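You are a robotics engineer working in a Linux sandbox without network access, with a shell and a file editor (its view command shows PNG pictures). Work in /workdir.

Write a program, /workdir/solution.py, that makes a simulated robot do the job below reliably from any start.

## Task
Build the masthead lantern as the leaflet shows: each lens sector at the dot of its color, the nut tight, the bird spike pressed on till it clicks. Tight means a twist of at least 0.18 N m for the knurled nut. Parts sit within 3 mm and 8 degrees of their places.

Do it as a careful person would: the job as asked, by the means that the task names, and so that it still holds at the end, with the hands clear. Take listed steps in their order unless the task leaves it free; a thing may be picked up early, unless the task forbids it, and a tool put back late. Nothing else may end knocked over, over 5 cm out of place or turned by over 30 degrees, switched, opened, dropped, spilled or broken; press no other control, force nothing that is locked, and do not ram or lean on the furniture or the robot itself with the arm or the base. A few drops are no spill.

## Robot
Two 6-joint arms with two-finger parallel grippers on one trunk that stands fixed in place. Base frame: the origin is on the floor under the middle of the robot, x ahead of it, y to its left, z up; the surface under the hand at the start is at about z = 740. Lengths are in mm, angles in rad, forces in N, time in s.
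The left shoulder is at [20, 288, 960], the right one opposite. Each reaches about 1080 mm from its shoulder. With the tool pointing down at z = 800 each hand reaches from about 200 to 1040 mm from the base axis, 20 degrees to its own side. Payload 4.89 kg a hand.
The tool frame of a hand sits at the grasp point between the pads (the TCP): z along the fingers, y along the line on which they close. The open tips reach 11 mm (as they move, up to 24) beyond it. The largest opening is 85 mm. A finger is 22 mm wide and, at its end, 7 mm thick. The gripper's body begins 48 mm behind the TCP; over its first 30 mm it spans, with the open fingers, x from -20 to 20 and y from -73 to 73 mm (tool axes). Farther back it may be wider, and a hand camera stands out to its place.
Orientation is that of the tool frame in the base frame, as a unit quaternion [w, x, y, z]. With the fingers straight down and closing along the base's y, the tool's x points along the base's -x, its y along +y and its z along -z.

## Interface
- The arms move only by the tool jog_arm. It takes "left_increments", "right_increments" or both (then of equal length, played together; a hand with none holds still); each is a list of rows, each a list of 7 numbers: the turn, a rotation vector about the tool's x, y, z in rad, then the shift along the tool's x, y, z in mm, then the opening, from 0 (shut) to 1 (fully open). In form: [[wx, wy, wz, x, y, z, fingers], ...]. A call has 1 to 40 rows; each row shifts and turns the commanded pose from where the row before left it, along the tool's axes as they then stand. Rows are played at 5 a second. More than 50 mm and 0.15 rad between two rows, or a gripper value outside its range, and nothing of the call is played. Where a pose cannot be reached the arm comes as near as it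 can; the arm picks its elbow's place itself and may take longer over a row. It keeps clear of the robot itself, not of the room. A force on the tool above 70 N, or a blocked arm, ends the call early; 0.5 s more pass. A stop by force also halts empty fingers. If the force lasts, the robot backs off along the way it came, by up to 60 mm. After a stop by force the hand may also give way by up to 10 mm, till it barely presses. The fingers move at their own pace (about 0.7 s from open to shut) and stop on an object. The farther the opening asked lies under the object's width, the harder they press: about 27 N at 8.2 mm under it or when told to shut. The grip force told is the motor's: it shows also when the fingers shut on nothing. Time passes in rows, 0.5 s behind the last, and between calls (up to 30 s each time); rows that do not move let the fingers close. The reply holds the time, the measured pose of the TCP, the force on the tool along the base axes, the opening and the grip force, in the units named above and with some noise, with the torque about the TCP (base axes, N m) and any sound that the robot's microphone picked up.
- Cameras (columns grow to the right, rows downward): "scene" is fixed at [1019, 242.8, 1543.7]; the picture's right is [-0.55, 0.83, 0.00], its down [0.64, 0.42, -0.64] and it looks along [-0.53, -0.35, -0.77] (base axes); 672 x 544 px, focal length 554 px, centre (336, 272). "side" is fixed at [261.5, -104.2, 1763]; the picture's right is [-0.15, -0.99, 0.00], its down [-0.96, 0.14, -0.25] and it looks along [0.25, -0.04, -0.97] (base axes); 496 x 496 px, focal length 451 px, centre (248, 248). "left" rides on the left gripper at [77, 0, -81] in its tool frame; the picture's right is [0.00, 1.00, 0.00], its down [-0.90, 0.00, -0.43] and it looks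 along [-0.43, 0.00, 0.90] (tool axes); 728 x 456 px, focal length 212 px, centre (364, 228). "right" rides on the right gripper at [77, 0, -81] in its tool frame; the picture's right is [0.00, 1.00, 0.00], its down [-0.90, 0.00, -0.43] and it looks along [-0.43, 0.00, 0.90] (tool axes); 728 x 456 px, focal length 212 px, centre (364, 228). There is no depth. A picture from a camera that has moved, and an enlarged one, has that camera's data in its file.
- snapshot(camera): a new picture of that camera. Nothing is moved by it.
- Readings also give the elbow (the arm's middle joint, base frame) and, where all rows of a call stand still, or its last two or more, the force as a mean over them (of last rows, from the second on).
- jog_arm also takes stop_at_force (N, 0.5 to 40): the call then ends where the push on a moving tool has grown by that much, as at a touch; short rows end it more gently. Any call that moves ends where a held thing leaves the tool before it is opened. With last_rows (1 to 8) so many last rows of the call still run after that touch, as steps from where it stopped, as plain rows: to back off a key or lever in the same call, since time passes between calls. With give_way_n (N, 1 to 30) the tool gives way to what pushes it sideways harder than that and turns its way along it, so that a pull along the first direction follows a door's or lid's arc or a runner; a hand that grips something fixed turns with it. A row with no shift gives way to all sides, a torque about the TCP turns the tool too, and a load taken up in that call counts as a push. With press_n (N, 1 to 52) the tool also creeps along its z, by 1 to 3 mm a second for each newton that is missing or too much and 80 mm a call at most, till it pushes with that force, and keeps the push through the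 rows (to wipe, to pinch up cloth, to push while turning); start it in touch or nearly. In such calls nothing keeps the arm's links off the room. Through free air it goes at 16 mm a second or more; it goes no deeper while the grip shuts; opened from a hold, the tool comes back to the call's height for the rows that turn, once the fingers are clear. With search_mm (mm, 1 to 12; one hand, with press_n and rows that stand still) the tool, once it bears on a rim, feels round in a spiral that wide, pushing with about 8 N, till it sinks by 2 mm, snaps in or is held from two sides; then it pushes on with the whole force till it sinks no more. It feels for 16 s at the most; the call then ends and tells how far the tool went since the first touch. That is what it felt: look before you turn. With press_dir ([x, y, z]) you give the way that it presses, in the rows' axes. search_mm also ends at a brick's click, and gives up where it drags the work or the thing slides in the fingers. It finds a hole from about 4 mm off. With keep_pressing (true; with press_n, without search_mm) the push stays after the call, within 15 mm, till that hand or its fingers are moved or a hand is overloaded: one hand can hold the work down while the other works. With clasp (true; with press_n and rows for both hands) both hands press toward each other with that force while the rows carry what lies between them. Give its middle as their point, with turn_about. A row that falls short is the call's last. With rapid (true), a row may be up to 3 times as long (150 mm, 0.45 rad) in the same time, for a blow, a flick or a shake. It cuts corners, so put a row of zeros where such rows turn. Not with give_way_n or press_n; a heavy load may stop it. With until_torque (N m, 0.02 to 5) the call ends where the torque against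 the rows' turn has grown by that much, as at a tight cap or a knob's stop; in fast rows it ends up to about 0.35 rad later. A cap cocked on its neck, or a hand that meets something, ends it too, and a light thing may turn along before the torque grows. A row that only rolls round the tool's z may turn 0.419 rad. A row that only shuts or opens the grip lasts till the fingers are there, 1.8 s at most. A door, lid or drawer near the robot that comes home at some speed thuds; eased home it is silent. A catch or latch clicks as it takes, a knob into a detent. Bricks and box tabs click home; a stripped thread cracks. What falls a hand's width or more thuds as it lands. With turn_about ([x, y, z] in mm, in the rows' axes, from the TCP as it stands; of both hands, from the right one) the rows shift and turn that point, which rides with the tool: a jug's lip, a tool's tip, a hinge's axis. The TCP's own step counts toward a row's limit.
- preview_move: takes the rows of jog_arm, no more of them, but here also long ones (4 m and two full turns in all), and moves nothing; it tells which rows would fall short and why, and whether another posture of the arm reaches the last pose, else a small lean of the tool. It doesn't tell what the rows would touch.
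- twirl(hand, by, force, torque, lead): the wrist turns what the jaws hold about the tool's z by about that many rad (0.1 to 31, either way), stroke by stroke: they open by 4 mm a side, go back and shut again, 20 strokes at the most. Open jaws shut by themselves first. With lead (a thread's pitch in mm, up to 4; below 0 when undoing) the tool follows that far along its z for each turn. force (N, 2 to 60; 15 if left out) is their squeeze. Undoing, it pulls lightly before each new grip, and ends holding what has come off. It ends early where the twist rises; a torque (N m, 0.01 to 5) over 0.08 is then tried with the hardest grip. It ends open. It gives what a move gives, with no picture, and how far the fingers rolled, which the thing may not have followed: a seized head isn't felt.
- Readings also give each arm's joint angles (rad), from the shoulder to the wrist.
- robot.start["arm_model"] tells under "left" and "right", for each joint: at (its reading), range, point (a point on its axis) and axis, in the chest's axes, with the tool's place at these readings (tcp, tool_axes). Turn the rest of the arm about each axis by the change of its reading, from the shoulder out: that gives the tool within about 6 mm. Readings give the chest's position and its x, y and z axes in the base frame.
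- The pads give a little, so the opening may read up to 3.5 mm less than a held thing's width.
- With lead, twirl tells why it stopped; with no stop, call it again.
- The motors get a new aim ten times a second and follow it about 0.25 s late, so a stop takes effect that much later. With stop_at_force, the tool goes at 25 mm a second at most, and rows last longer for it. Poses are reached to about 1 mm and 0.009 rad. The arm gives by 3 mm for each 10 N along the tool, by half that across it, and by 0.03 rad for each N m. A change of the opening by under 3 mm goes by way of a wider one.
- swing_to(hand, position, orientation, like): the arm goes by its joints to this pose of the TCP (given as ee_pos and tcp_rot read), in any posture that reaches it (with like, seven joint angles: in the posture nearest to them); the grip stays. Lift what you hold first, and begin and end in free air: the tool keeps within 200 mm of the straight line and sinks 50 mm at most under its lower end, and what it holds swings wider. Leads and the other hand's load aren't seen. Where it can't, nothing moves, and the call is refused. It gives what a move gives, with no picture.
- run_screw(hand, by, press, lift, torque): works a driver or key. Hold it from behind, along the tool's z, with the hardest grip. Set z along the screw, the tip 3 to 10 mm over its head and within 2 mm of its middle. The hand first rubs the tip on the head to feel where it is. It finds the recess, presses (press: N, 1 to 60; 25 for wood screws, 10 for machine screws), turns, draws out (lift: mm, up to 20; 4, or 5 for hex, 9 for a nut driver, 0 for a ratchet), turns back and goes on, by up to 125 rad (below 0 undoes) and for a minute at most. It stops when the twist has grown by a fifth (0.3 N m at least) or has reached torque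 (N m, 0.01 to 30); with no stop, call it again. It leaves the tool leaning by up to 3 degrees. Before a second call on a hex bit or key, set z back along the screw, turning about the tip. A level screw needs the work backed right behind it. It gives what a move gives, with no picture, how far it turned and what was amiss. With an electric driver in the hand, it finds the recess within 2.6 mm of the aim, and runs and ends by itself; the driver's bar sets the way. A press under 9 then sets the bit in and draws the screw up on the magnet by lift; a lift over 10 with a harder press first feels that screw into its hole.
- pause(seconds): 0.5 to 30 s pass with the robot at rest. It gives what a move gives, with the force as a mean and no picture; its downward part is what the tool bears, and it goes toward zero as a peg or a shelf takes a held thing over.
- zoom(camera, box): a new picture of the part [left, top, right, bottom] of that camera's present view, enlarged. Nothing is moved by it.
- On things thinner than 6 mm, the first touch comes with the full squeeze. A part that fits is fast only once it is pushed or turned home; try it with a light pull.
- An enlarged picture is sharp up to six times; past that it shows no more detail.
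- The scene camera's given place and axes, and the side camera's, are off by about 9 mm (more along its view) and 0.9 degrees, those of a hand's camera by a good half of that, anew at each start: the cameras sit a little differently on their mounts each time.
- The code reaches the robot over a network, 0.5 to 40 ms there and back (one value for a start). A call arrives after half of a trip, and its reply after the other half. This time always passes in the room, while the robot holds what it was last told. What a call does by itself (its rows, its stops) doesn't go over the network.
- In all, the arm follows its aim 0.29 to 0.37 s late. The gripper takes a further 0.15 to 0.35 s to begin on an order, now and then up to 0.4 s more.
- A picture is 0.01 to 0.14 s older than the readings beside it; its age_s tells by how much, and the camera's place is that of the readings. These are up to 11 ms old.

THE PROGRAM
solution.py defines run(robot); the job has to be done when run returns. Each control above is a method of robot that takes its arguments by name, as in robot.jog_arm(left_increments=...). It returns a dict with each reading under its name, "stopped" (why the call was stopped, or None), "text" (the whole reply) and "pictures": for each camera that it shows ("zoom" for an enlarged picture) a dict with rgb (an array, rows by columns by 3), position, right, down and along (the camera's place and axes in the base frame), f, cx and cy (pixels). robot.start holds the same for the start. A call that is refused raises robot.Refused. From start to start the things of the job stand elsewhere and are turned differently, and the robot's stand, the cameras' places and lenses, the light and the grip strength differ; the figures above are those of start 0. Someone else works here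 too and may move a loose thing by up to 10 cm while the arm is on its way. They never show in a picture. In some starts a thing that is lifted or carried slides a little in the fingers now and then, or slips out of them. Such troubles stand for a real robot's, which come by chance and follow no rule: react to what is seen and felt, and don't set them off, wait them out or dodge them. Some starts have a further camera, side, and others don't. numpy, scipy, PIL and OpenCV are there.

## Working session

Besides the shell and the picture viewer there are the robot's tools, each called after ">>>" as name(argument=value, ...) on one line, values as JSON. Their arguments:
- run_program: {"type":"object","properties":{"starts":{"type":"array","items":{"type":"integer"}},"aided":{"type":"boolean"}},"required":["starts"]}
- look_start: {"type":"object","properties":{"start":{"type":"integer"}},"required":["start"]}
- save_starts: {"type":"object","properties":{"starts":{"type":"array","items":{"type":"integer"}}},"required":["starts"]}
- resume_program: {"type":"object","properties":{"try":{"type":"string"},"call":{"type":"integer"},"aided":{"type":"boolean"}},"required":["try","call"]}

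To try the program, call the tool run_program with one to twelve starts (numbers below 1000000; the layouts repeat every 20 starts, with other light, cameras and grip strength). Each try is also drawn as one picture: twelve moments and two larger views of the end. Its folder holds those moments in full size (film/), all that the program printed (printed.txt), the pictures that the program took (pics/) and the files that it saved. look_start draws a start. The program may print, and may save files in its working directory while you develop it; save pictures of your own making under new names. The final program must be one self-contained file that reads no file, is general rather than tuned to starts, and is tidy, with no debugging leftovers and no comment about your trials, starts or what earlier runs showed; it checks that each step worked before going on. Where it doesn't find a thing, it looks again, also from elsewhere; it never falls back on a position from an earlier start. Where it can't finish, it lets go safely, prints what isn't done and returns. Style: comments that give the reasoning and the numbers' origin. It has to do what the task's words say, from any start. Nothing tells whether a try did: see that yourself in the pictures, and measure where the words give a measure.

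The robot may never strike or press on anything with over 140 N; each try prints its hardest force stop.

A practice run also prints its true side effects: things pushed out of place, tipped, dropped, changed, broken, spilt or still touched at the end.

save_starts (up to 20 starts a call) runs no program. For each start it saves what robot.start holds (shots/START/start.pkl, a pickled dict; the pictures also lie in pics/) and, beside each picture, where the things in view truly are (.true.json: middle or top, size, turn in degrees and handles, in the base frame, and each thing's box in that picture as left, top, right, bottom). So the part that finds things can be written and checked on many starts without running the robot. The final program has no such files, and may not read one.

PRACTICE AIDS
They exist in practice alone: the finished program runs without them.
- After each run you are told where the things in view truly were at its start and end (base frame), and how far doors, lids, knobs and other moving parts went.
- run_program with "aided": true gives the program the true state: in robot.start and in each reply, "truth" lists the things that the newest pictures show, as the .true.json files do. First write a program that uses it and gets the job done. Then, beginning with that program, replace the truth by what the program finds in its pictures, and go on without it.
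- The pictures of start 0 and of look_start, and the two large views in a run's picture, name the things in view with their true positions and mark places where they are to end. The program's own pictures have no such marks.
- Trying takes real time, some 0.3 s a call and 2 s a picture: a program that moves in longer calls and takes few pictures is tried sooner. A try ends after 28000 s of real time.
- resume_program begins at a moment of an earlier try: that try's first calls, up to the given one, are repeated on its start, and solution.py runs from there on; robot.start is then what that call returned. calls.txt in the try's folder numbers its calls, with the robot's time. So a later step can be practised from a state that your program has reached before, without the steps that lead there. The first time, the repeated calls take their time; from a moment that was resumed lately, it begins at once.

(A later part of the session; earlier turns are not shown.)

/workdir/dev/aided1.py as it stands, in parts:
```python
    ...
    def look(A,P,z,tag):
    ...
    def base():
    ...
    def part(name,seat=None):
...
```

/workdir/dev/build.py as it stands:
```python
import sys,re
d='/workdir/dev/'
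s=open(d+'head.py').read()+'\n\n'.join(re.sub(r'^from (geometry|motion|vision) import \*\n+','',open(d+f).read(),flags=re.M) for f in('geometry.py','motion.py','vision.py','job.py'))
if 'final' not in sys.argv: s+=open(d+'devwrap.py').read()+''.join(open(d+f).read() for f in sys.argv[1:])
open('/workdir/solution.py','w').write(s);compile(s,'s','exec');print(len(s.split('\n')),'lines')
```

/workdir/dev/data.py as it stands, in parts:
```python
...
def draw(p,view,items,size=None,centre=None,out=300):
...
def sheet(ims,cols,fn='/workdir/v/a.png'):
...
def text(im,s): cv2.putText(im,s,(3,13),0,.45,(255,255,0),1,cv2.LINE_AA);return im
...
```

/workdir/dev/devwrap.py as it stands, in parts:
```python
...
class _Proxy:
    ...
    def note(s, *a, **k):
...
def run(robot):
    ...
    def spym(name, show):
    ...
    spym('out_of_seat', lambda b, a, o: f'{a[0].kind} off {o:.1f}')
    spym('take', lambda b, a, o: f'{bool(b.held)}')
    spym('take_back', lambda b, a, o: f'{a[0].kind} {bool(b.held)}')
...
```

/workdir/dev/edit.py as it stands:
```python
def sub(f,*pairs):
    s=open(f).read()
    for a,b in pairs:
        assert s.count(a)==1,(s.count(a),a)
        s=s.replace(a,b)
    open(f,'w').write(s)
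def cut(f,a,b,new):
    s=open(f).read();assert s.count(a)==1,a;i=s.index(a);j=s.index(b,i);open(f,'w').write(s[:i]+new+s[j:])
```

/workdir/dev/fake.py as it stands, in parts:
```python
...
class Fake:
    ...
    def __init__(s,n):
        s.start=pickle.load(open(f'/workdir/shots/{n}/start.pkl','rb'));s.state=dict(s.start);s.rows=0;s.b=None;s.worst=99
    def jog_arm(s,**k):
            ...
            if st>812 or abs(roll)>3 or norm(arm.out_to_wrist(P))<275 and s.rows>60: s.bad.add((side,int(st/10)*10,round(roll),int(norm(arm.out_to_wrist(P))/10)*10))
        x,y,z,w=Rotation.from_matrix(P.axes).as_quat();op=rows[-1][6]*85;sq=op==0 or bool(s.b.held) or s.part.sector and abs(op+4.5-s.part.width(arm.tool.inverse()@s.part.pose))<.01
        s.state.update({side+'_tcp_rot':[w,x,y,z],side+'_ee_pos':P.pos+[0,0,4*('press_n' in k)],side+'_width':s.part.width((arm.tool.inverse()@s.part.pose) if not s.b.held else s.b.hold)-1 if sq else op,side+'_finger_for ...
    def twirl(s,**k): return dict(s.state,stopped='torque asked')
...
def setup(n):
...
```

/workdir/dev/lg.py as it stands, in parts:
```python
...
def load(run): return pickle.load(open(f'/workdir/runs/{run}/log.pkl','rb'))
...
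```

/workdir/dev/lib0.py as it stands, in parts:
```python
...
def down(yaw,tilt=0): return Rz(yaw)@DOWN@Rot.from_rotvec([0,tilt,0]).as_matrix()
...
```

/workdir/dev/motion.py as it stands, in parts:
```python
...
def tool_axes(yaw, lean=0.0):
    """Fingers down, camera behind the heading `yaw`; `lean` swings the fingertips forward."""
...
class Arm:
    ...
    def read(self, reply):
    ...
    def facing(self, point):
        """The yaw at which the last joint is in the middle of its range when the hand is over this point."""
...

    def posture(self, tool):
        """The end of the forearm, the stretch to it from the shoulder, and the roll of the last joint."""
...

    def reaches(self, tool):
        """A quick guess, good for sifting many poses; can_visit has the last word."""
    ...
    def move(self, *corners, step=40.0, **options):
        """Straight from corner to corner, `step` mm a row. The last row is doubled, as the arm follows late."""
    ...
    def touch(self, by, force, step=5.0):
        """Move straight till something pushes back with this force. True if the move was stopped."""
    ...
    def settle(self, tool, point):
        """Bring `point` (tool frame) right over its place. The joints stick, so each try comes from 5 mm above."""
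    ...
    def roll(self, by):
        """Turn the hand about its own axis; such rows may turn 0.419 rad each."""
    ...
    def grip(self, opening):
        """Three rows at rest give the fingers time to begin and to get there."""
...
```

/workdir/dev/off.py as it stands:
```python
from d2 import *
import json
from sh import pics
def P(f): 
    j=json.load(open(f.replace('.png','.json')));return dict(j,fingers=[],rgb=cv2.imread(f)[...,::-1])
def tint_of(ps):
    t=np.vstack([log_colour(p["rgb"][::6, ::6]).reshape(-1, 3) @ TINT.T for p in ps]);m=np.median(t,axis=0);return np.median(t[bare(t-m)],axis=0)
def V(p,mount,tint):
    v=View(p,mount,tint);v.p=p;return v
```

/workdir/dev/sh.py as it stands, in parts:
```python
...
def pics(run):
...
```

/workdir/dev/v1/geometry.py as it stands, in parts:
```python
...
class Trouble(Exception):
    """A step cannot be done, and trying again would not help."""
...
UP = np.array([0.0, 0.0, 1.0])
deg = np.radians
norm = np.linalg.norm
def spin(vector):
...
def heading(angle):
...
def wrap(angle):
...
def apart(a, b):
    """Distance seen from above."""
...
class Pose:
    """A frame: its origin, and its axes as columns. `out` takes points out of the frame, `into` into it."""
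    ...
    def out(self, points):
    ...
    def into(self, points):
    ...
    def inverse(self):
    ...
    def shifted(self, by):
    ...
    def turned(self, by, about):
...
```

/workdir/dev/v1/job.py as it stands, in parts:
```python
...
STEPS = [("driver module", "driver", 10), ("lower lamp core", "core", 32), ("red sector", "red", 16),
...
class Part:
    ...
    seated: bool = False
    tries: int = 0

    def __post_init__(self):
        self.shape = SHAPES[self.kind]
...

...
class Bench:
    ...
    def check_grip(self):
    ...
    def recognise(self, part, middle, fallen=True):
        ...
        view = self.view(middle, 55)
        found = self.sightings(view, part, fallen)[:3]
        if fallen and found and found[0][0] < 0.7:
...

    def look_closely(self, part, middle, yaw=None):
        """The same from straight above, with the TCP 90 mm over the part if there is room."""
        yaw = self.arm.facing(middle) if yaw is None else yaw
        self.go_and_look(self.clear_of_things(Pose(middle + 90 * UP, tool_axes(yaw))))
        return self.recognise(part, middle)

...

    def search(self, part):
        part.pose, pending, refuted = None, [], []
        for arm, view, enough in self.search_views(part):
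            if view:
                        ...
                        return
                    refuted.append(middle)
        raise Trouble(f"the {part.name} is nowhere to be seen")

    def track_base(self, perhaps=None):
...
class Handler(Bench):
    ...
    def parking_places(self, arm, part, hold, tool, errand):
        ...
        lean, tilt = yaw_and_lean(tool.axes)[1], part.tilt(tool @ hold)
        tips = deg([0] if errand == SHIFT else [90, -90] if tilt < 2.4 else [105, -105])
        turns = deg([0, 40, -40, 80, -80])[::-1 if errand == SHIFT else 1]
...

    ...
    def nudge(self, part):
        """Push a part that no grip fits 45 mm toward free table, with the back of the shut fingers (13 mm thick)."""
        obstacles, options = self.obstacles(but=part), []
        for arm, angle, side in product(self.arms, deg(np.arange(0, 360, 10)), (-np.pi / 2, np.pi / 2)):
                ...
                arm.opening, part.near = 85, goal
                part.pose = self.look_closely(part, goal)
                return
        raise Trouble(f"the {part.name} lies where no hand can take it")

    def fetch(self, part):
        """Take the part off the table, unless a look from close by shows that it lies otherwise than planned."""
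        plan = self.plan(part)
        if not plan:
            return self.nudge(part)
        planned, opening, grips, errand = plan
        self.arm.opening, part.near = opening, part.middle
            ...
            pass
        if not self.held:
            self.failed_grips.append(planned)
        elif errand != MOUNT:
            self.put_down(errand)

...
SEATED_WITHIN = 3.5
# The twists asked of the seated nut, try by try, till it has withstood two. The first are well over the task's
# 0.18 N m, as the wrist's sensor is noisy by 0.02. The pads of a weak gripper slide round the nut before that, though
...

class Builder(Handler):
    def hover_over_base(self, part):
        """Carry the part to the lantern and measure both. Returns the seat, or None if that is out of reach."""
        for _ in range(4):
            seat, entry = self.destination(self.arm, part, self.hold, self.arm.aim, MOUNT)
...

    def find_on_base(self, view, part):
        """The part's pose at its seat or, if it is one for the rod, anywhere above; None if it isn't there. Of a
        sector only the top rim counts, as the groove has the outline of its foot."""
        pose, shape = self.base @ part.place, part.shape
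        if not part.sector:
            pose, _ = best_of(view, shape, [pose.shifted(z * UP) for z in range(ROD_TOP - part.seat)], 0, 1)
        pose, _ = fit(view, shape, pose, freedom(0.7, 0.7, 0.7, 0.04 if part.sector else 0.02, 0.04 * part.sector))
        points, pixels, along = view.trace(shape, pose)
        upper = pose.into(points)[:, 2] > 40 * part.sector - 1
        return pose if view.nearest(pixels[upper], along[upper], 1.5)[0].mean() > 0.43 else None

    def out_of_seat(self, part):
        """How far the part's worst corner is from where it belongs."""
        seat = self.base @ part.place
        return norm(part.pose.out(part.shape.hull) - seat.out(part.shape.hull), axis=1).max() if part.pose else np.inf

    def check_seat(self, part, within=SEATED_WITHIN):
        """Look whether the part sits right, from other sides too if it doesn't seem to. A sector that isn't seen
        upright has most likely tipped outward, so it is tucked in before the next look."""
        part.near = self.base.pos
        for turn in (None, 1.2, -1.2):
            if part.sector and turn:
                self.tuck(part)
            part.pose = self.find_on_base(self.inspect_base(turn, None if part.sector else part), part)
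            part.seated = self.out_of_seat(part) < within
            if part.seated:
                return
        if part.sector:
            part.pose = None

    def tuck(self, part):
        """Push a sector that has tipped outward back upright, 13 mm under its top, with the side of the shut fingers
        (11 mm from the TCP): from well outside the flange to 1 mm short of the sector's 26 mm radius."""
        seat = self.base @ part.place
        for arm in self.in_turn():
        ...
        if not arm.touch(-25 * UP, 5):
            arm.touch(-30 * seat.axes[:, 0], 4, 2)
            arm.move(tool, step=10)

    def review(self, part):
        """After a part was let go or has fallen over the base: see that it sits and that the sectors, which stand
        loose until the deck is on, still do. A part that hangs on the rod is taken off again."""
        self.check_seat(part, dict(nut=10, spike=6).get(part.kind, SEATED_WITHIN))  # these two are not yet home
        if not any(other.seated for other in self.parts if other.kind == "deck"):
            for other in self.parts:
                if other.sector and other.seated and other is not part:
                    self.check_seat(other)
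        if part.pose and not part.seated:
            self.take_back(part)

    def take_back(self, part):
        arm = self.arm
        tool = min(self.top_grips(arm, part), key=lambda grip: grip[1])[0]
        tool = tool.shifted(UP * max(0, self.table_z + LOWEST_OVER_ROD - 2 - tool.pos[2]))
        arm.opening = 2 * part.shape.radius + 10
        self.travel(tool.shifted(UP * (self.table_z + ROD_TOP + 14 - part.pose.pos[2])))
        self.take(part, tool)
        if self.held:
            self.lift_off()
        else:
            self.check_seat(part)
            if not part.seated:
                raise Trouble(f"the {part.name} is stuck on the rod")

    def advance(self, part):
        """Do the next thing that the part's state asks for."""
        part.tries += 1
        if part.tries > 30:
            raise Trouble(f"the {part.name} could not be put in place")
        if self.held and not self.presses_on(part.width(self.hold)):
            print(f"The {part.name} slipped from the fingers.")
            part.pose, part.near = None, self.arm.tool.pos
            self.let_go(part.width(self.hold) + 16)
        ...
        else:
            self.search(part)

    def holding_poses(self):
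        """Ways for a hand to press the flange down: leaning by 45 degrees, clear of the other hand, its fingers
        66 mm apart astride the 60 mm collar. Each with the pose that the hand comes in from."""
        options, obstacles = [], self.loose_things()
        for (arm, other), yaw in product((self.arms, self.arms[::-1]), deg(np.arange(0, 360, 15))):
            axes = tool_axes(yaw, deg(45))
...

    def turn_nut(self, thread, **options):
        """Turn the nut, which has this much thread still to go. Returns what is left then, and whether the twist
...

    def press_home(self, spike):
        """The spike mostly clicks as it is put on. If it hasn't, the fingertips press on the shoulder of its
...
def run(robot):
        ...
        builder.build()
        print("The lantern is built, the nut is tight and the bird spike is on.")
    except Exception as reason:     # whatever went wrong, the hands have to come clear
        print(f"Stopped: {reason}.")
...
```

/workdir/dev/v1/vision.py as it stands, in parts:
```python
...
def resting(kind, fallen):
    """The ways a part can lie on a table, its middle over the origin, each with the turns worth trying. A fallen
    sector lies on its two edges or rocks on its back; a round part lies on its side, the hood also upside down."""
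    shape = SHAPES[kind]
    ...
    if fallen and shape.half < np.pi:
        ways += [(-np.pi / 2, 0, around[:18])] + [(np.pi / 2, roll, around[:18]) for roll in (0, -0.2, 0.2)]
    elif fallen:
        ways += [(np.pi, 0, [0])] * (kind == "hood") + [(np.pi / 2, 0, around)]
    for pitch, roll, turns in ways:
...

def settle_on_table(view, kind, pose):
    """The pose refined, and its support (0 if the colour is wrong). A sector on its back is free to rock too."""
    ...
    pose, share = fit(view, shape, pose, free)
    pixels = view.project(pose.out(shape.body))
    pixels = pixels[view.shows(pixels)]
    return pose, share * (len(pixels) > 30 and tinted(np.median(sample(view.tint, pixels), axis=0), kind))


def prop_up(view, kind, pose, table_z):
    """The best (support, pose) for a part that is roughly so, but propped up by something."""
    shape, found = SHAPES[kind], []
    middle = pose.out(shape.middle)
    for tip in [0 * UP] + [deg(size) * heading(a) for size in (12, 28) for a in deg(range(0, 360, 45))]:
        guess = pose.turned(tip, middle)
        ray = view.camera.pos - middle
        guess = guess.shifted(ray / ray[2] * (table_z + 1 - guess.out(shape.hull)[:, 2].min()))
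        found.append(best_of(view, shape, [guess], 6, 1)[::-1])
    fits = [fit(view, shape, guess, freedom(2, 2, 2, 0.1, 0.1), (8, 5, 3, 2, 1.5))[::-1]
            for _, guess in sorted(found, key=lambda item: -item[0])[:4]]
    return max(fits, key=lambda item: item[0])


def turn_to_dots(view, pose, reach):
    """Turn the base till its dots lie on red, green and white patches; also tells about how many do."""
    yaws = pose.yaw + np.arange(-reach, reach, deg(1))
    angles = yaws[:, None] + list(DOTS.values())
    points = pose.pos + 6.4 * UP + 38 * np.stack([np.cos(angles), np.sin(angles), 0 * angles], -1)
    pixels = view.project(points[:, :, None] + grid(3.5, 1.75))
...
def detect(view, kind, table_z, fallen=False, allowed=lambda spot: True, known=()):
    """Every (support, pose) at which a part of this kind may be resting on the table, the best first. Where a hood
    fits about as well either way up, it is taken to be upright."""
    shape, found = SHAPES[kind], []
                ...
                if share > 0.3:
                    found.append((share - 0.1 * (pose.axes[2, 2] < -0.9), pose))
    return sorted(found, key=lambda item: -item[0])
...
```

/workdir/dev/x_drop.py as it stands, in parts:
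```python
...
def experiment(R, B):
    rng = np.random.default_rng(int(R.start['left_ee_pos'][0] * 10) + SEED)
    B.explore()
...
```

```bash
cd /workdir/dev; python - <<'E'
from edit import *
import re
sub('job.py',
('''    tries: int = 0
''','''    tries: int = 0
    misses: int = 0             # grips in a row that did not get it
'''),
# nudge after misses
('''        """Push a part that no grip fits 45 mm toward free table, with the back of the shut fingers (13 mm thick)."""
''','''        """Push a part 45 mm toward free table, with the back of the shut fingers (13 mm thick). False if no hand
        can get behind it."""
'''),
('''                part.pose = self.look_closely(part, goal)
                return
        raise Trouble(f"the {part.name} lies where no hand can take it")
''','''                part.pose = self.look_closely(part, goal)
                return True
        return False
'''),
('''        """Take the part off the table, unless a look from close by shows that it lies otherwise than planned."""
        plan = self.plan(part)
        if not plan:
            return self.nudge(part)
''','''        """Take the part off the table, unless a look from close by shows that it lies otherwise than planned. One
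        that no grip fits, or that two have missed, is too close to something and is pushed clear first."""
        plan = self.plan(part)
        if not plan or part.misses >= 2:
            part.misses = 0
            if self.nudge(part):
                return
            plan = self.plan(part)
        if not plan:
            raise Trouble(f"the {part.name} lies where no hand can take it")
'''),
('''        if not self.held:
            self.failed_grips.append(planned)
''','''        part.misses = 0 if self.held else part.misses + 1
        if not self.held:
            self.failed_grips.append(planned)
'''),
# search result
('''    def search(self, part):
''','''    def search(self, part):
        """Look for a lost part on the table; its pose stays None if it isn't there."""
'''),
('''                    refuted.append(middle)
        raise Trouble(f"the {part.name} is nowhere to be seen")
''','''                    refuted.append(middle)
'''),
('''        else:
            self.search(part)
''','''        else:
            self.search(part)
            if not part.pose:
                self.review(part)       # it may be on the lantern after all
            if not part.pose:
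                raise Trouble(f"the {part.name} is nowhere to be seen")
'''),
('part.tries > 30','part.tries > 50'),
)
cut('job.py','# The twists asked of the seated nut','class Builder','''# The task's twist for a tight nut, and the one aimed at: well over it, as the wrist's sensor is noisy by 0.02 N m.
TIGHT, TWIST_AIMED_AT = 0.18, 0.27
# The wrist's roll in one stroke at the nut, half of it to either side of the middle of its range.
STROKE = 4.0


''')
cut('job.py','    def find_on_base','    def out_of_seat','''    def find_on_base(self, view, part):
        """The part's pose at its seat or above it; None if it isn't there. One for the rod may hang at any height,
        and a sector may stand on the collar, a little outside its groove. Of a sector only the top rim counts, as
        the groove has the outline of its foot."""
        seat, shape, found = self.base @ part.place, part.shape, []
        if part.sector:
            on_collar = seat.shifted(UP * (COLLAR_TOP - part.seat) + 2.5 * seat.axes[:, 0])
            guesses = [seat, best_of(view, shape, [on_collar], 1.5, 0.7)[0]]
        else:
            guesses = [best_of(view, shape, [seat.shifted(z * UP) for z in range(ROD_TOP - part.seat)], 0, 1)[0]]
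        for guess in guesses:
            pose, _ = fit(view, shape, guess, freedom(0.7, 0.7, 0.7, 0.04 if part.sector else 0.02, 0.04 * part.sector))
            points, pixels, along = view.trace(shape, pose)
            upper = pose.into(points)[:, 2] > 40 * part.sector - 1
            found.append((view.nearest(pixels[upper], along[upper], 1.5)[0].mean() - 0.05 * len(found), pose))
        share, pose = max(found, key=lambda item: item[0])
        return pose if share > 0.43 else None

''')
cut('job.py','    def check_seat','    def tuck','''    def check_seat(self, part, within=SEATED_WITHIN):
        """Look whether the part sits right, from other sides too if it doesn't seem to. A sector is looked at from
        its inner side, for from outside one that stands on the collar hides the same spot as one in the groove.
        If it isn't seen in place it is tucked in before the next look."""
        part.near = self.base.pos
        for turn in (None, 1.2, -1.2):
            if part.sector:
                if turn:
                    self.tuck(part)
                inside = wrap((self.base @ part.place).yaw - self.arm.facing(self.base.pos))
                turn = np.clip(inside + (turn or 0) / 2, -2.5, 2.5)
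            part.pose = self.find_on_base(self.inspect_base(turn, None if part.sector else part), part)
            part.seated = self.out_of_seat(part) < within
            if part.seated:
                return

''')
sub('job.py',
('''        """Push a sector that has tipped outward back upright, 13 mm under its top, with the side of the shut fingers
        (11 mm from the TCP): from well outside the flange to 1 mm short of the sector's 26 mm radius."""
''','''        """Push a sector that leans or stands outside its groove home, 13 mm under its top, with the side of the shut
        fingers (11 mm from the TCP): from well outside the flange to just inside the sector's 26 mm radius."""
'''),
('arm.touch(-30 * seat.axes[:, 0], 4, 2)','arm.touch(-31.5 * seat.axes[:, 0], 4, 2)'))
cut('job.py','    def review','    def advance','''    def review(self, part):
        """After a part was let go or has fallen over the base: see that it sits and that the sectors, which stand
        loose until the deck is on, still do. Whatever is on the lantern but not in its place is taken off again."""
        self.check_seat(part, dict(nut=10, spike=6).get(part.kind, SEATED_WITHIN))  # these two are not yet home
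        self.take_back(part)
        if not any(other.seated for other in self.parts if other.kind == "deck"):
            for other in self.parts:
                if other.sector and other.seated and other is not part:
                    self.check_seat(other)
                    self.take_back(other)

    def take_back(self, part):
        """Set a part that was seen on the lantern, but out of its place, back on the table."""
        for _ in range(3):
            if part.seated or not part.pose:
                return
            options = [(handicap + 9 * (arm is not self.arm), arm, tool) for arm in self.arms
                       for tool, handicap in self.top_grips(arm, part) if arm.reaches(tool)]
            _, arm, tool = min(options, key=lambda option: option[0])
            self.use(arm)
            arm.opening = part.width(tool.inverse() @ part.pose) + 10
            if not part.sector:
                tool = tool.shifted(UP * max(0, self.table_z + LOWEST_OVER_ROD - 2 - tool.pos[2]))
            self.travel(tool.shifted(UP * (self.table_z + ROD_TOP + 14 - part.pose.pos[2])))
            self.take(part, tool)
            if self.held:
                self.lift_off()
                return self.put_down(SHIFT)
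            self.check_seat(part)
        if part.pose and not part.seated:
            raise Trouble(f"the {part.name} is stuck on the lantern")

''')
cut('job.py','    def turn_nut','    def press_home','''    def take_nut(self, nut, hard):
        """Open the fingers, wind the wrist back and take the nut anew, the fingertips 3 mm over the hood. Under a
        light grip the pads slide round the nut once it is down, so it does no harm to turn too far."""
        arm, width, start = self.arm, 2 * nut.shape.radius, self.over_nut(self.arm, 3)
        start = start.turned(UP * STROKE / 2, start.pos)
        arm.grip(width + 10)
        arm.roll(arm.posture(start)[2] - arm.posture(arm.aim)[2])
        if norm(arm.tool.pos - start.pos) > 1.3:
            arm.settle(start, 0 * UP)
        arm.grip(0 if hard else width - SECTOR_SQUEEZE)
        return self.presses_on(width)

    def feel_twist(self):
        """Turn on in small steps, over two of the nut's twelve flats at most, as the pads' hold comes and goes with
        them. Returns the twist that the nut has withstood in two readings."""
        twists = [0, 0]
        while len(twists) < 18 and twists[1] < TWIST_AIMED_AT:
            self.arm.roll(0.07)
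            twists = sorted(twists + [self.arm.twist], reverse=True)
        return twists[1]

    def run_down(self, nut, thread):
        """Run the nut down this much thread and tighten it; returns the twist that it has withstood. The pads of a
        weak gripper slide before the twist aimed at, but each new grip takes the nut a little farther."""
        strokes, withstood = int(thread / PITCH * 2 * np.pi / STROKE) + 1, 0
        for _ in range(4):
            for _ in range(strokes):
                if self.take_nut(nut, hard=False):
                    self.arm.roll(STROKE)
            if self.take_nut(nut, hard=True):
                withstood = max(withstood, self.feel_twist())
            if withstood >= TWIST_AIMED_AT:
                break
            strokes = 2 if withstood < TIGHT / 2 else 0
        return withstood

    def tighten(self, nut):
        """One hand holds the base and the other turns; then a look shows whether the nut has come down."""
        thread, opening = THREAD, 2 * nut.shape.radius + 12
        for _ in range(3):
            holder = self.hold_base()
            try:
                self.track_base()
                self.arm.opening = opening
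                self.arm.move(self.over_nut(self.arm, 25), step=20)
                self.nut_twist = max(self.nut_twist, self.run_down(nut, thread))
            finally:
                self.let_go(opening)
                self.release_base(holder)
            self.park(holder)
            self.check_seat(nut)
            if nut.seated and self.nut_twist > TIGHT + 0.02:
                return
            if not nut.seated:
                self.nut_twist = 0
            if nut.pose:
                thread = float(np.clip(nut.pose.pos[2] - self.table_z - nut.seat, 0, THREAD))
        if not nut.seated:
            raise Trouble("the nut does not run down its thread")

''')
sub('job.py',
('''class Builder(Handler):
''','''class Builder(Handler):
    nut_twist = 0.0     # the most that the nut has withstood

'''),
('''        print("The lantern is built, the nut is tight and the bird spike is on.")
''','''        print(f"The lantern is built and the bird spike is on. The nut withstood {builder.nut_twist:.2f} N m.")
        if builder.nut_twist < TIGHT:
            print("Not done: the nut is not tight enough, as the pads slide round it.")
'''))
sub('fake.py',("side+'_force':[0,0,20]}","side+'_force':[0,0,20],side+'_torque':[0,0,.3]}"),("s.part.sector and abs(op+4.5","s.part.kind=='nut' and op==21.5 or s.part.sector and abs(op+4.5"))
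E
python - <<'E'
import sys;sys.path.insert(0,'/workdir/dev')
from fake import *
R,B=setup(0);a=B.arms[1];t=Pose([500,0,880],tool_axes(a.facing(np.array([500,0,880.]))))
print(a.posture(t)[2],a.posture(t@Pose(0*UP,spin(UP*.5)))[2],a.posture(t.turned(UP*2,t.pos))[2])
E
```

```text
-2.356562766080085e-16 0.49999999999999994 -2.0
```

```bash
cd /workdir/dev; cat > t_35.py <<'E'
from off import *
import time
A=pics('039_start2034');tint=np.float32([1.59,-.26])
M=dict(right=np.r_[-2.52,.32,-.35,deg([-.01,-.47,.38])],left=np.r_[-.55,8.39,-5.49,deg([.12,-.05,.1])])
B=Builder.__new__(Builder);B.parts=[Part(*s) for s in STEPS];B.table_z=740.2;B.leaflet=np.zeros((0,4));B.not_table=np.zeros((0,3));B.held=None
for i in (0,1,2,4): B.parts[i].seated=True
base=Pose([335.5,130.25,740.2],spin(UP*deg(13.7)))
def mk(t,f):
    best=None
    for side in M:
        v=V(P(f),M[side],tint);s=support(v,SHAPES['base'],base)
        if not best or s>best[0]: best=s,side,v
    return best[1:]
if __name__=='__main__':
  ims=[]
  for t,f in A:
    if 363<t<450:
        side,v=mk(t,f);B.base=base;B.view=lambda *a:v
        if v.camera.pos[2]<1060:
            ok=B.track_base();w=B.parts[4];w.pose=B.find_on_base(v,w);r=B.parts[2];r.pose=B.find_on_base(v,r);seat=B.base@w.place
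            print(t,side,bool(ok),'cam',seat.into(v.camera.pos).round(),'white',w.pose and seat.into(w.pose.pos),round(B.out_of_seat(w),1),'red',round(B.out_of_seat(r),1))
        B.base=base;g=B.parts[3];t0=time.time();S=B.sightings(v,g)
        print(t,side,v.camera.pos.round(),[(round(s,2),p.out(g.shape.middle).round(),p.axes[2].round(1)) for s,p in S[:2]],round(time.time()-t0,1))
        ims.append(text(draw(v,[(g.shape,p) for s,p in S[:1]],60,np.array([360,110,755.]),300),f'{t}'))
  sheet(ims[:15],5)
E
python t_35.py
```

```text
364.0 right True cam [ 95.  -5. 249.] white [ 1.97  0.24 -0.77] 2.1 red 1.4
364.0 right [ 242.  112. 1005.] [(np.float64(0.39), array([383., 100., 747.]), array([-1. ,  0.2, -0. ]))] 0.5
365.6 right True cam [ 95.  -5. 249.] white [ 2.01  0.24 -0.79] 2.1 red 1.4
365.6 right [ 242.  112. 1005.] [(np.float64(0.33), array([375., 104., 746.]), array([1., 0., 0.])), (np.float64(0.33), array([376., 121., 762.]), array([0., 0., 1.]))] 0.5
367.3 right True cam [ 95.  -5. 249.] white [ 2.    0.22 -0.77] 2.1 red 1.4
367.3 right [ 242.  112. 1005.] [(np.float64(0.34), array([383.,  98., 747.]), array([-1. ,  0.2,  0. ])), (np.float64(0.33), array([375., 104., 746.]), array([1., 0., 0.]))] 0.5
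383.3 right True cam [ 71.  30. 272.] white None inf red 1.0
383.3 right [ 279.   78. 1028.] [(np.float64(0.41), array([379., 101., 746.]), array([-1. ,  0.1,  0. ])), (np.float64(0.4), array([378., 100., 747.]), array([-1. , -0.1, -0. ]))] 0.5
399.9 right True cam [-23. -74. 271.] white [ 0.89 -1.1   6.33] 7.2 red 0.6
399.9 right [ 340.  207. 1028.] [(np.float64(0.35), array([375.,  95., 746.]), array([-1.,  0., -0.])), (np.float64(0.34), array([366., 117., 762.]), array([0., 0., 1.]))] 0.5
404.0 right [ 279.  127. 1113.] [(np.float64(0.48), array([369., 106., 746.]), array([1., 0., 0.])), (np.float64(0.45), array([366., 100., 762.]), array([0., 0., 1.]))] 0.5
406.6 right [ 169.  128. 1114.] [(np.float64(0.39), array([374., 114., 762.]), array([0., 0., 1.])), (np.float64(0.35), array([383.,  98., 747.]), array([-1. ,  0.2, -0. ]))] 0.5
409.6 right [ 276.  256. 1110.] [(np.float64(0.4), array([376., 106., 746.]), array([1., 0., 0.])), (np.float64(0.36), array([380.,  98., 746.]), array([-1.,  0., -0.]))] 0.5
412.6 right [ 390.  129. 1114.] [(np.float64(0.45), array([373., 102., 747.]), array([-1. , -0.3,  0. ])), (np.float64(0.4), array([390., 116., 762.]), array([0., 0., 1.]))] 0.5
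415.6 right [ 278.   -2. 1112.] [(np.float64(0.41), array([363.,  91., 762.]), array([0., 0., 1.])), (np.float64(0.4), array([376., 109., 746.]), array([-1.,  0., -0.]))] 0.5
419.0 right True cam [ 32. -17. 177.] white None inf red 0.9
419.0 right [300. 139. 933.] [(np.float64(0.31), array([368., 112., 762.]), array([0., 0., 1.]))] 0.5
423.1 right [ 302.  218. 1192.] [(np.float64(0.4), array([356., 109., 762.]), array([0., 0., 1.])), (np.float64(0.37), array([384., 109., 746.]), array([1., 0., 0.]))] 0.4
426.1 right [ 522.  217. 1193.] [] 0.1
429.1 right [ 742.  218. 1192.] [] 0.1
432.6 right [ 739.  497. 1193.] [] 0.0
435.5 right [ 525.  497. 1193.] [] 0.0
438.5 right [ 305.  501. 1194.] [] 0.1
446.5 right [ 301. -222. 1190.] [] 0.0
449.5 right [ 522. -222. 1191.] [] 0.1
```

View /workdir/v/a.png

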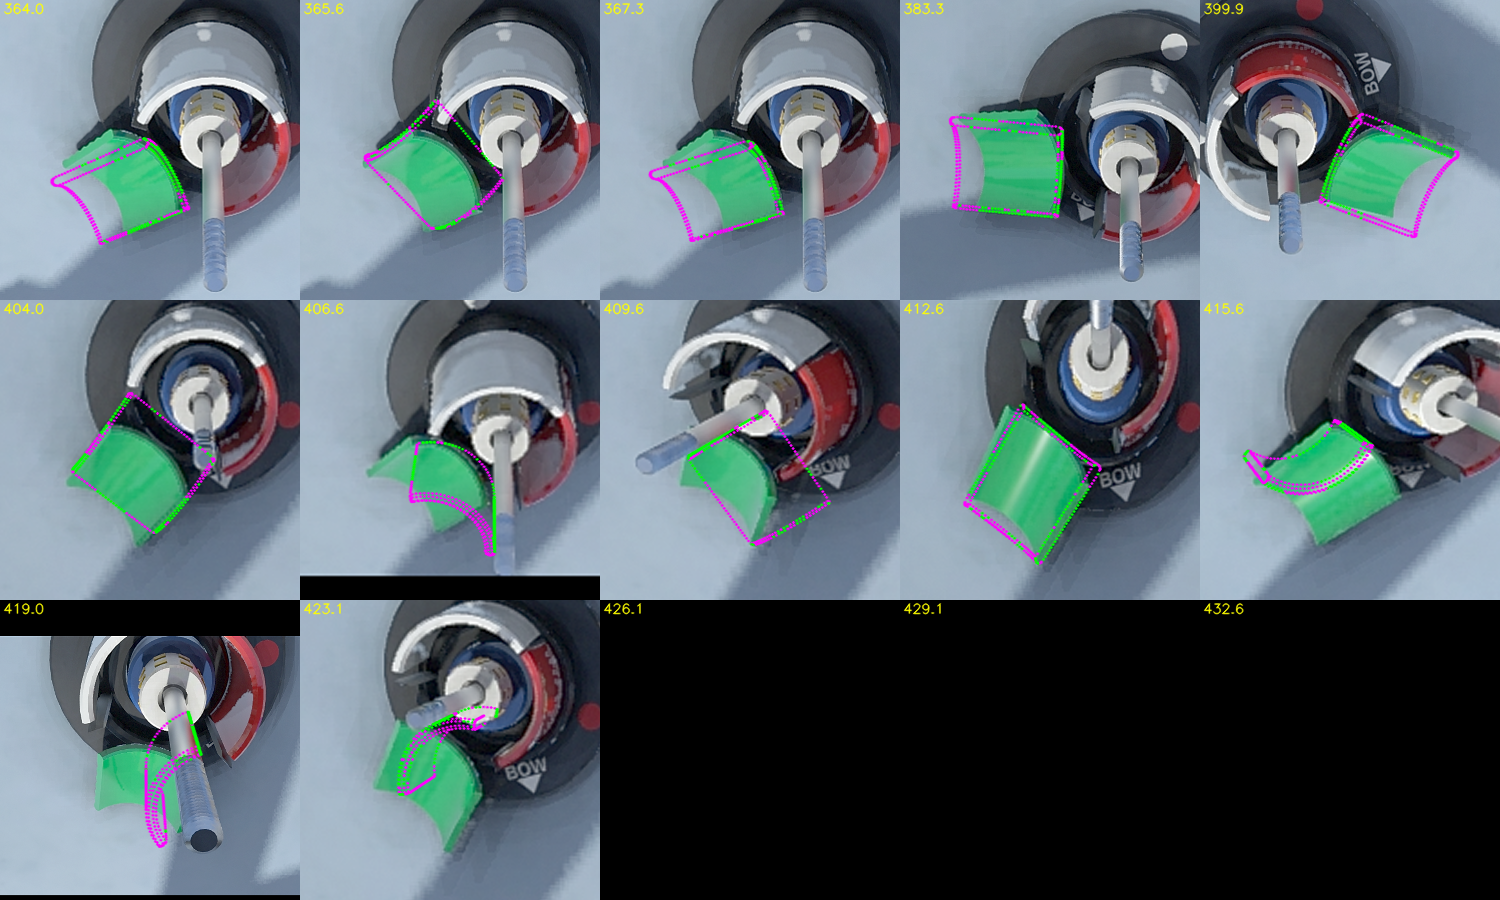

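```bash
cd /workdir/dev; python - <<'E'
from edit import *
cut('vision.py','def prop_up','def turn_to_dots','''def prop_up(view, kind, pose, table_z):
    """The best (support, pose) for a part that is roughly so, but propped up by something. Whichever end is raised,
    the other one is on the table."""
    shape, found = SHAPES[kind], []
    middle = pose.out(shape.middle)
    tips = [0 * UP] + [deg(size) * heading(pose.yaw + deg(a)) for size in (12, 26, 40) for a in range(0, 360, 45)]
    for tip, turn in product(tips, deg([0, -14, 14] if shape.half < np.pi else [0])):
        guess = pose.turned(tip, middle).turned(UP * turn, middle)
        ray = view.camera.pos - middle
        guess = guess.shifted(ray / ray[2] * (table_z + 1 - guess.out(shape.hull)[:, 2].min()))
        found.append(best_of(view, shape, [guess], 10.5, 1.5)[::-1])
    fits = []
    for _, guess in sorted(found, key=lambda item: -item[0])[:5]:
        pose, share = fit(view, shape, guess, freedom(2, 2, 2, 0.1, 0.1), (8, 5, 3, 2, 1.5))
        fits.append((share * coloured(view, kind, pose), pose))
    return max(fits, key=lambda item: item[0])


''')
sub('vision.py',('''    pixels = view.project(pose.out(shape.body))
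    pixels = pixels[view.shows(pixels)]
    return pose, share * (len(pixels) > 30 and tinted(np.median(sample(view.tint, pixels), axis=0), kind))
''','''    return pose, share * coloured(view, kind, pose)
'''),
('''def settle_on_table(''','''def coloured(view, kind, pose):
    """Whether most of the part is in the picture, and has the tint of its kind there."""
    pixels = view.project(pose.out(SHAPES[kind].body))
    pixels = pixels[view.shows(pixels)]
    return len(pixels) > 30 and tinted(np.median(sample(view.tint, pixels), axis=0), kind)


def settle_on_table('''))
E
cat > t_36.py <<'E'
from t_35 import *
ims=[]
for t,f in A:
    if 363<t<425:
        side,v=mk(t,f);B.base=base;B.view=lambda *a:v;g=B.parts[3];t0=time.time();S=B.sightings(v,g)[:4]
        Q=sorted([prop_up(v,'green',p,740.2) for s,p in S],key=lambda x:-x[0])
        print(t,len(S),[(round(s,2),p.out(g.shape.middle).round(),p.axes[2].round(1)) for s,p in Q[:2]],round(time.time()-t0,1))
        ims.append(text(draw(v,[(g.shape,p) for s,p in Q[:1]],60,np.array([360,110,755.]),300),f'{t}'))
sheet(ims[:15],5)
E
python t_36.py
```

```text
364.0 1 [(np.float64(0.34), array([377., 100., 754.]), array([-0.9, -0.2,  0.3]))] 0.7
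365.6 3 [(np.float64(0.55), array([373., 103., 758.]), array([-0.8, -0.3,  0.6])), (np.float64(0.4), array([378., 101., 753.]), array([ 1. ,  0.2, -0.2]))] 1.1
367.3 3 [(np.float64(0.41), array([375., 101., 758.]), array([-0.9, -0.3,  0.4])), (np.float64(0.38), array([378., 101., 753.]), array([ 1. ,  0.2, -0.2]))] 1.0
383.3 4 [(np.float64(0.87), array([373., 102., 758.]), array([-0.8, -0.1,  0.6])), (np.float64(0.49), array([372., 102., 757.]), array([-0.8, -0.3,  0.5]))] 1.3
399.9 4 [(np.float64(0.76), array([373., 102., 758.]), array([-0.8, -0.1,  0.6])), (np.float64(0.63), array([377., 105., 758.]), array([-0.7, -0.4,  0.5]))] 1.2
404.0 4 [(np.float64(0.74), array([372., 102., 756.]), array([-0.8, -0.1,  0.6])), (np.float64(0.72), array([372., 102., 758.]), array([-0.8, -0.1,  0.6]))] 1.2
406.6 4 [(np.float64(0.73), array([372., 102., 758.]), array([-0.8, -0.2,  0.6])), (np.float64(0.69), array([370., 102., 759.]), array([-0.8, -0.1,  0.6]))] 1.2
409.6 4 [(np.float64(0.5), array([377., 102., 758.]), array([ 0.8,  0.6, -0. ])), (np.float64(0.36), array([376., 106., 749.]), array([-0.9,  0.5,  0.1]))] 1.2
412.6 4 [(np.float64(0.71), array([372., 102., 760.]), array([-0.8, -0.1,  0.6])), (np.float64(0.7), array([372., 102., 757.]), array([-0.8, -0.1,  0.6]))] 1.2
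415.6 4 [(np.float64(0.59), array([369.,  99., 764.]), array([ 0.8,  0.5, -0.4])), (np.float64(0.44), array([365.,  87., 770.]), array([-0. ,  0.6,  0.8]))] 1.2
419.0 1 [(np.float64(0.0), array([375., 118., 763.]), array([ 0., -0.,  1.]))] 0.7
423.1 4 [(np.float64(0.52), array([357., 112., 766.]), array([0.2, 0.1, 1. ])), (np.float64(0.48), array([357., 110., 767.]), array([0.1, 0.2, 1. ]))] 1.2
```

View /workdir/v/a.png

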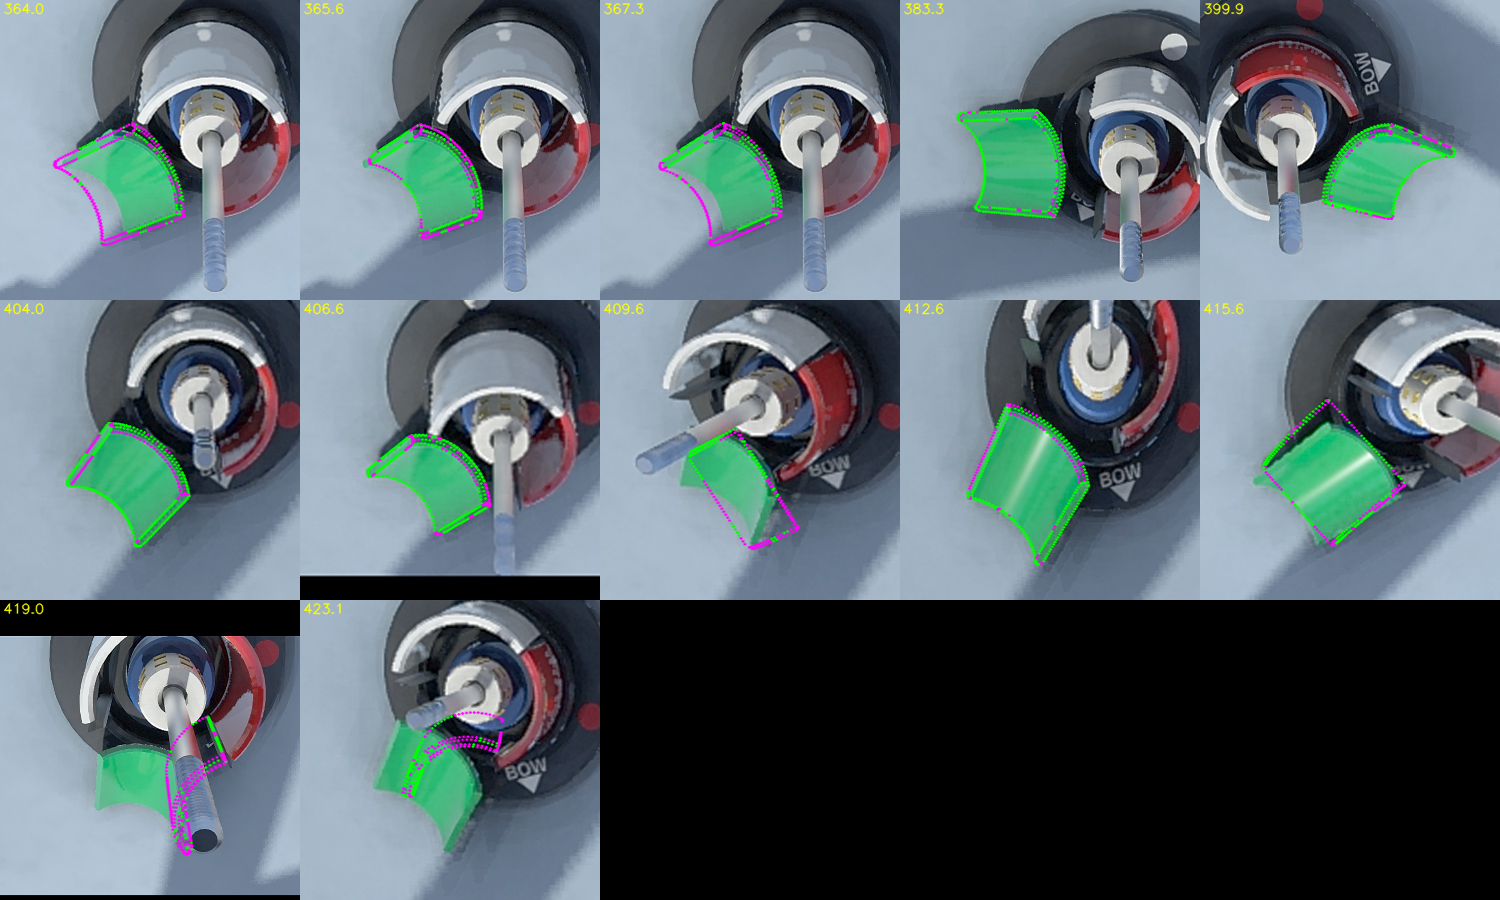

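```bash
cd /workdir/dev; python - <<'E'
from edit import *
sub('vision.py',
('''    sector lies on its two edges or rocks on its back; a round part lies on its side, the hood also upside down."""''',
'''    sector lies on its two edges or rocks on its back, perhaps with one end up on the base's collar (by 35 degrees);
    a round part lies on its side, the hood also upside down."""'''),
('''for roll in (0, -0.2, 0.2)]
''','''for roll in (0, -0.2, 0.2)]
        ways += [(pitch, 0, around) for pitch in deg([55, -55])]
'''),
('''Where a hood
    fits about as well either way up, it is taken to be upright."""''','''A hood
    upside down or a sector that leans is less likely, and has to fit clearly better."""'''),
('''                    found.append((share - 0.1 * (pose.axes[2, 2] < -0.9), pose))''','''                    found.append((share - 0.1 * (pose.axes[2, 2] < -0.9 or 0.3 < pose.axes[2, 2] < 0.9), pose))'''))
sub('job.py',
('''        """The same from straight above, with the TCP 90 mm over the part if there is room."""
        yaw = self.arm.facing(middle) if yaw is None else yaw
''','''        """The same from straight above, with the TCP 90 mm over the part if there is room. Beside the lantern the
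        hand is turned toward it, which puts the camera on the free side."""
        if apart(middle, self.base.pos) < 80:
            inward = self.base.pos - middle
            yaw = self.arm.nearest_yaw(np.arctan2(inward[1], inward[0]), middle)
        elif yaw is None:
            yaw = self.arm.facing(middle)
'''),
('''[90, -90] if tilt < 2.4 else [105, -105])''','''np.degrees([tilt, -tilt]) if tilt < 2.4 else [105, -105])'''),
('''                inside = wrap((self.base @ part.place).yaw - self.arm.facing(self.base.pos))
                turn = np.clip(inside + (turn or 0) / 2, -2.5, 2.5)
''','''                inside = (self.base @ part.place).yaw + (turn or 0) / 2
                turn = self.arm.nearest_yaw(inside, self.base.pos) - self.arm.facing(self.base.pos)
'''),
('''        found = self.sightings(view, part, fallen)[:3]''','''        found = self.sightings(view, part, fallen)[:4]'''))
sub('job.py',('''        tips = deg([0] if errand == SHIFT else np.degrees([tilt, -tilt]) if tilt < 2.4 else [105, -105])''','''        tips = [0] if errand == SHIFT else [tilt, -tilt] if tilt < deg(105) else deg([105, -105])'''))
sub('motion.py',('''    def posture(self, tool):''','''    def nearest_yaw(self, yaw, point):
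        """As near to this yaw as the last joint easily turns when the hand is over the point."""
        return self.facing(point) + np.clip(wrap(yaw - self.facing(point)), -2.5, 2.5)

    def posture(self, tool):'''))
sub('devwrap.py',("    spym('take', ","""    spym('feel_twist', lambda b, a, o: f'{o:.2f} G{b.arm.squeeze}')
    spym('nudge', lambda b, a, o: f'{o}')
    spym('take', """))
E
cat > x_collar.py <<'E'

def experiment(R, B):
    keys = KEYS
    key = tuple(round(v) for v in R.start['left_ee_pos'] + R.start['right_ee_pos'])
    if key in keys:
        todo = dict(zip(('red', 'green', 'white'), keys[key])); plain = B.lower_into_groove
        def lower(part, seat):
            out = todo.pop(part.kind, None)
            if out is None: return plain(part, seat)
            arm, outward = B.arm, seat.axes[:, 0]
            arm.move(B.tool_for(seat).shifted(38 * outward + 40 * UP), step=25)
            arm.touch(-25 * UP, 5); arm.touch((out - 38) * outward, 3); B.check_grip(); B.measure_hold()
            arm.move(B.tool_for(seat).shifted(6.3 * UP + out * outward), step=2); R.note('RELEASE', part.kind, out)
            return True
        B.lower_into_groove = lower
    try:
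        B.build(); builtins.print('built', B.nut_twist)
    except Trouble as e: builtins.print('Trouble', e)
    B.withdraw()
E
python - <<'E'
import pickle
K={}
for n,o in ((1,(2,7,None)),(3,(None,3,8)),(6,(8,None,2.5)),(8,(4,9,3))):
    s=pickle.load(open(f'/workdir/shots/{n}/start.pkl','rb'));K[tuple(round(v) for v in list(s['left_ee_pos'])+list(s['right_ee_pos']))]=o
s=open('/workdir/dev/x_collar.py').read().replace('KEYS',repr(K)).replace("R.start['left_ee_pos'] + R.start['right_ee_pos']","[*R.start['left_ee_pos'], *R.start['right_ee_pos']]")
s=s.replace("    if key in keys:\n","    key = next((k for k in keys if norm(np.subtract(k, key)) < 2.5), None)\n    if key in keys:\n")
open('/workdir/dev/x_collar.py','w').write(s);print(K)
E
python t_36.py | cut -c1-100 & timeout 200 python fake.py 2>&1 | tail -22 | cut -c1-150; wait
```

```text
{(642, 326, 987, 558, -218, 1080): (2, 7, None), (508, 238, 1079, 543, -140, 1063): (None, 3, 8), (458, 385, 986, 560, -28, 1024): (8, None, 2.5), (630, 351, 982, 619, -195, 987): (4, 9, 3)}
364.0 3 [(np.float64(0.75), array([373., 102., 757.]), array([-0.8, -0.1,  0.6])), (np.float64(0.41)
365.6 4 [(np.float64(0.8), array([373., 102., 757.]), array([-0.8, -0.1,  0.6])), (np.float64(0.55),
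367.3 4 [(np.float64(0.79), array([373., 102., 757.]), array([-0.8, -0.1,  0.6])), (np.float64(0.41)
383.3 4 [(np.float64(0.87), array([373., 102., 757.]), array([-0.8, -0.1,  0.6])), (np.float64(0.87)
399.9 4 [(np.float64(0.77), array([373., 102., 758.]), array([-0.8, -0.1,  0.6])), (np.float64(0.76)
404.0 4 [(np.float64(0.74), array([372., 102., 756.]), array([-0.8, -0.1,  0.6])), (np.float64(0.73)
406.6 4 [(np.float64(0.73), array([372., 102., 758.]), array([-0.8, -0.2,  0.6])), (np.float64(0.73)
409.6 4 [(np.float64(0.6), array([372., 103., 759.]), array([-0.8, -0.2,  0.6])), (np.float64(0.5), 
412.6 4 [(np.float64(0.72), array([372., 102., 758.]), array([-0.8, -0.1,  0.6])), (np.float64(0.71)
415.6 4 [(np.float64(0.74), array([372., 102., 758.]), array([-0.8, -0.1,  0.6])), (np.float64(0.59)
419.0 2 [(np.float64(0.32), array([371., 103., 758.]), array([-0.8, -0. ,  0.6])), (np.float64(0.0),
423.1 4 [(np.float64(0.68), array([377., 107., 759.]), array([-0.7, -0.5,  0.5])), (np.float64(0.52)
0 [ 440. -131.] r r r r r r r r r r r rows 1565 2s 
1 [554. 111.] r r r r r r r r l l r rows 1595 9s 
2 [ 455. -189.] r r r r r r r l l l r rows 1640 9s 
3 [571. 155.] r r r(red) l(green) l l l l l l r rows 1665 11s 
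4 [348.  14.] r r r r r r r r r r r rows 1599 11s 
5 [508. -64.] r r r r r r r r r r r rows 1592 9s 
6 [285. 187.] r r r r r r r r r r l rows 1633 5s 
7 [ 484. -179.] r r r r r r r r r r r rows 1523 5s 
8 [508.  44.] r r r r(green) r r r r l l r rows 1668 7s 
9 [538. -13.] r r r r r r r r r r r rows 1543 6s 
10 [625. 303.] l l l l r* l l l l l l l rows 1794 6s 
11 [526. -40.] r r r r r r r r r r r rows 1565 6s 
12 [303. -25.] r r r r l l l l l(hood) l r rows 1767 6s 
13 [645. -71.] r r r r r r r r r r r rows 1584 7s 
14 [418. 109.] r r r r l l l l l l l rows 1584 5s 
15 [581.  29.] r r r r r r r r r r r rows 1547 7s 
16 [495. 263.] l r r r l l l l l l r rows 1725 6s 
17 [544. 173.] r r l l l l l l l l r rows 1728 7s 
18 [515. 174.] r r r r r r r r r r r rows 1628 7s 
19 [669. -20.] r r r r r* r r r r r r r rows 1692 1s 
```

```bash
cd /workdir/dev; python - <<'E'
from edit import *
sub('x_collar.py',("    try:\n        B.build()","""    take, t0 = B.take_nut, []
    def take_nut(*a, **k):
        t0.append(R.t)
        if R.t - t0[0] > 190: raise Trouble('nut time')
        return take(*a, **k)
    B.take_nut = take_nut
    adv = B.advance
    def advance(part):
        if R.t > 1500: raise Trouble('time')
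        return adv(part)
    B.advance = advance
    try:
        B.build()"""))
E
python build.py x_collar.py
```

```text
1940 lines
```

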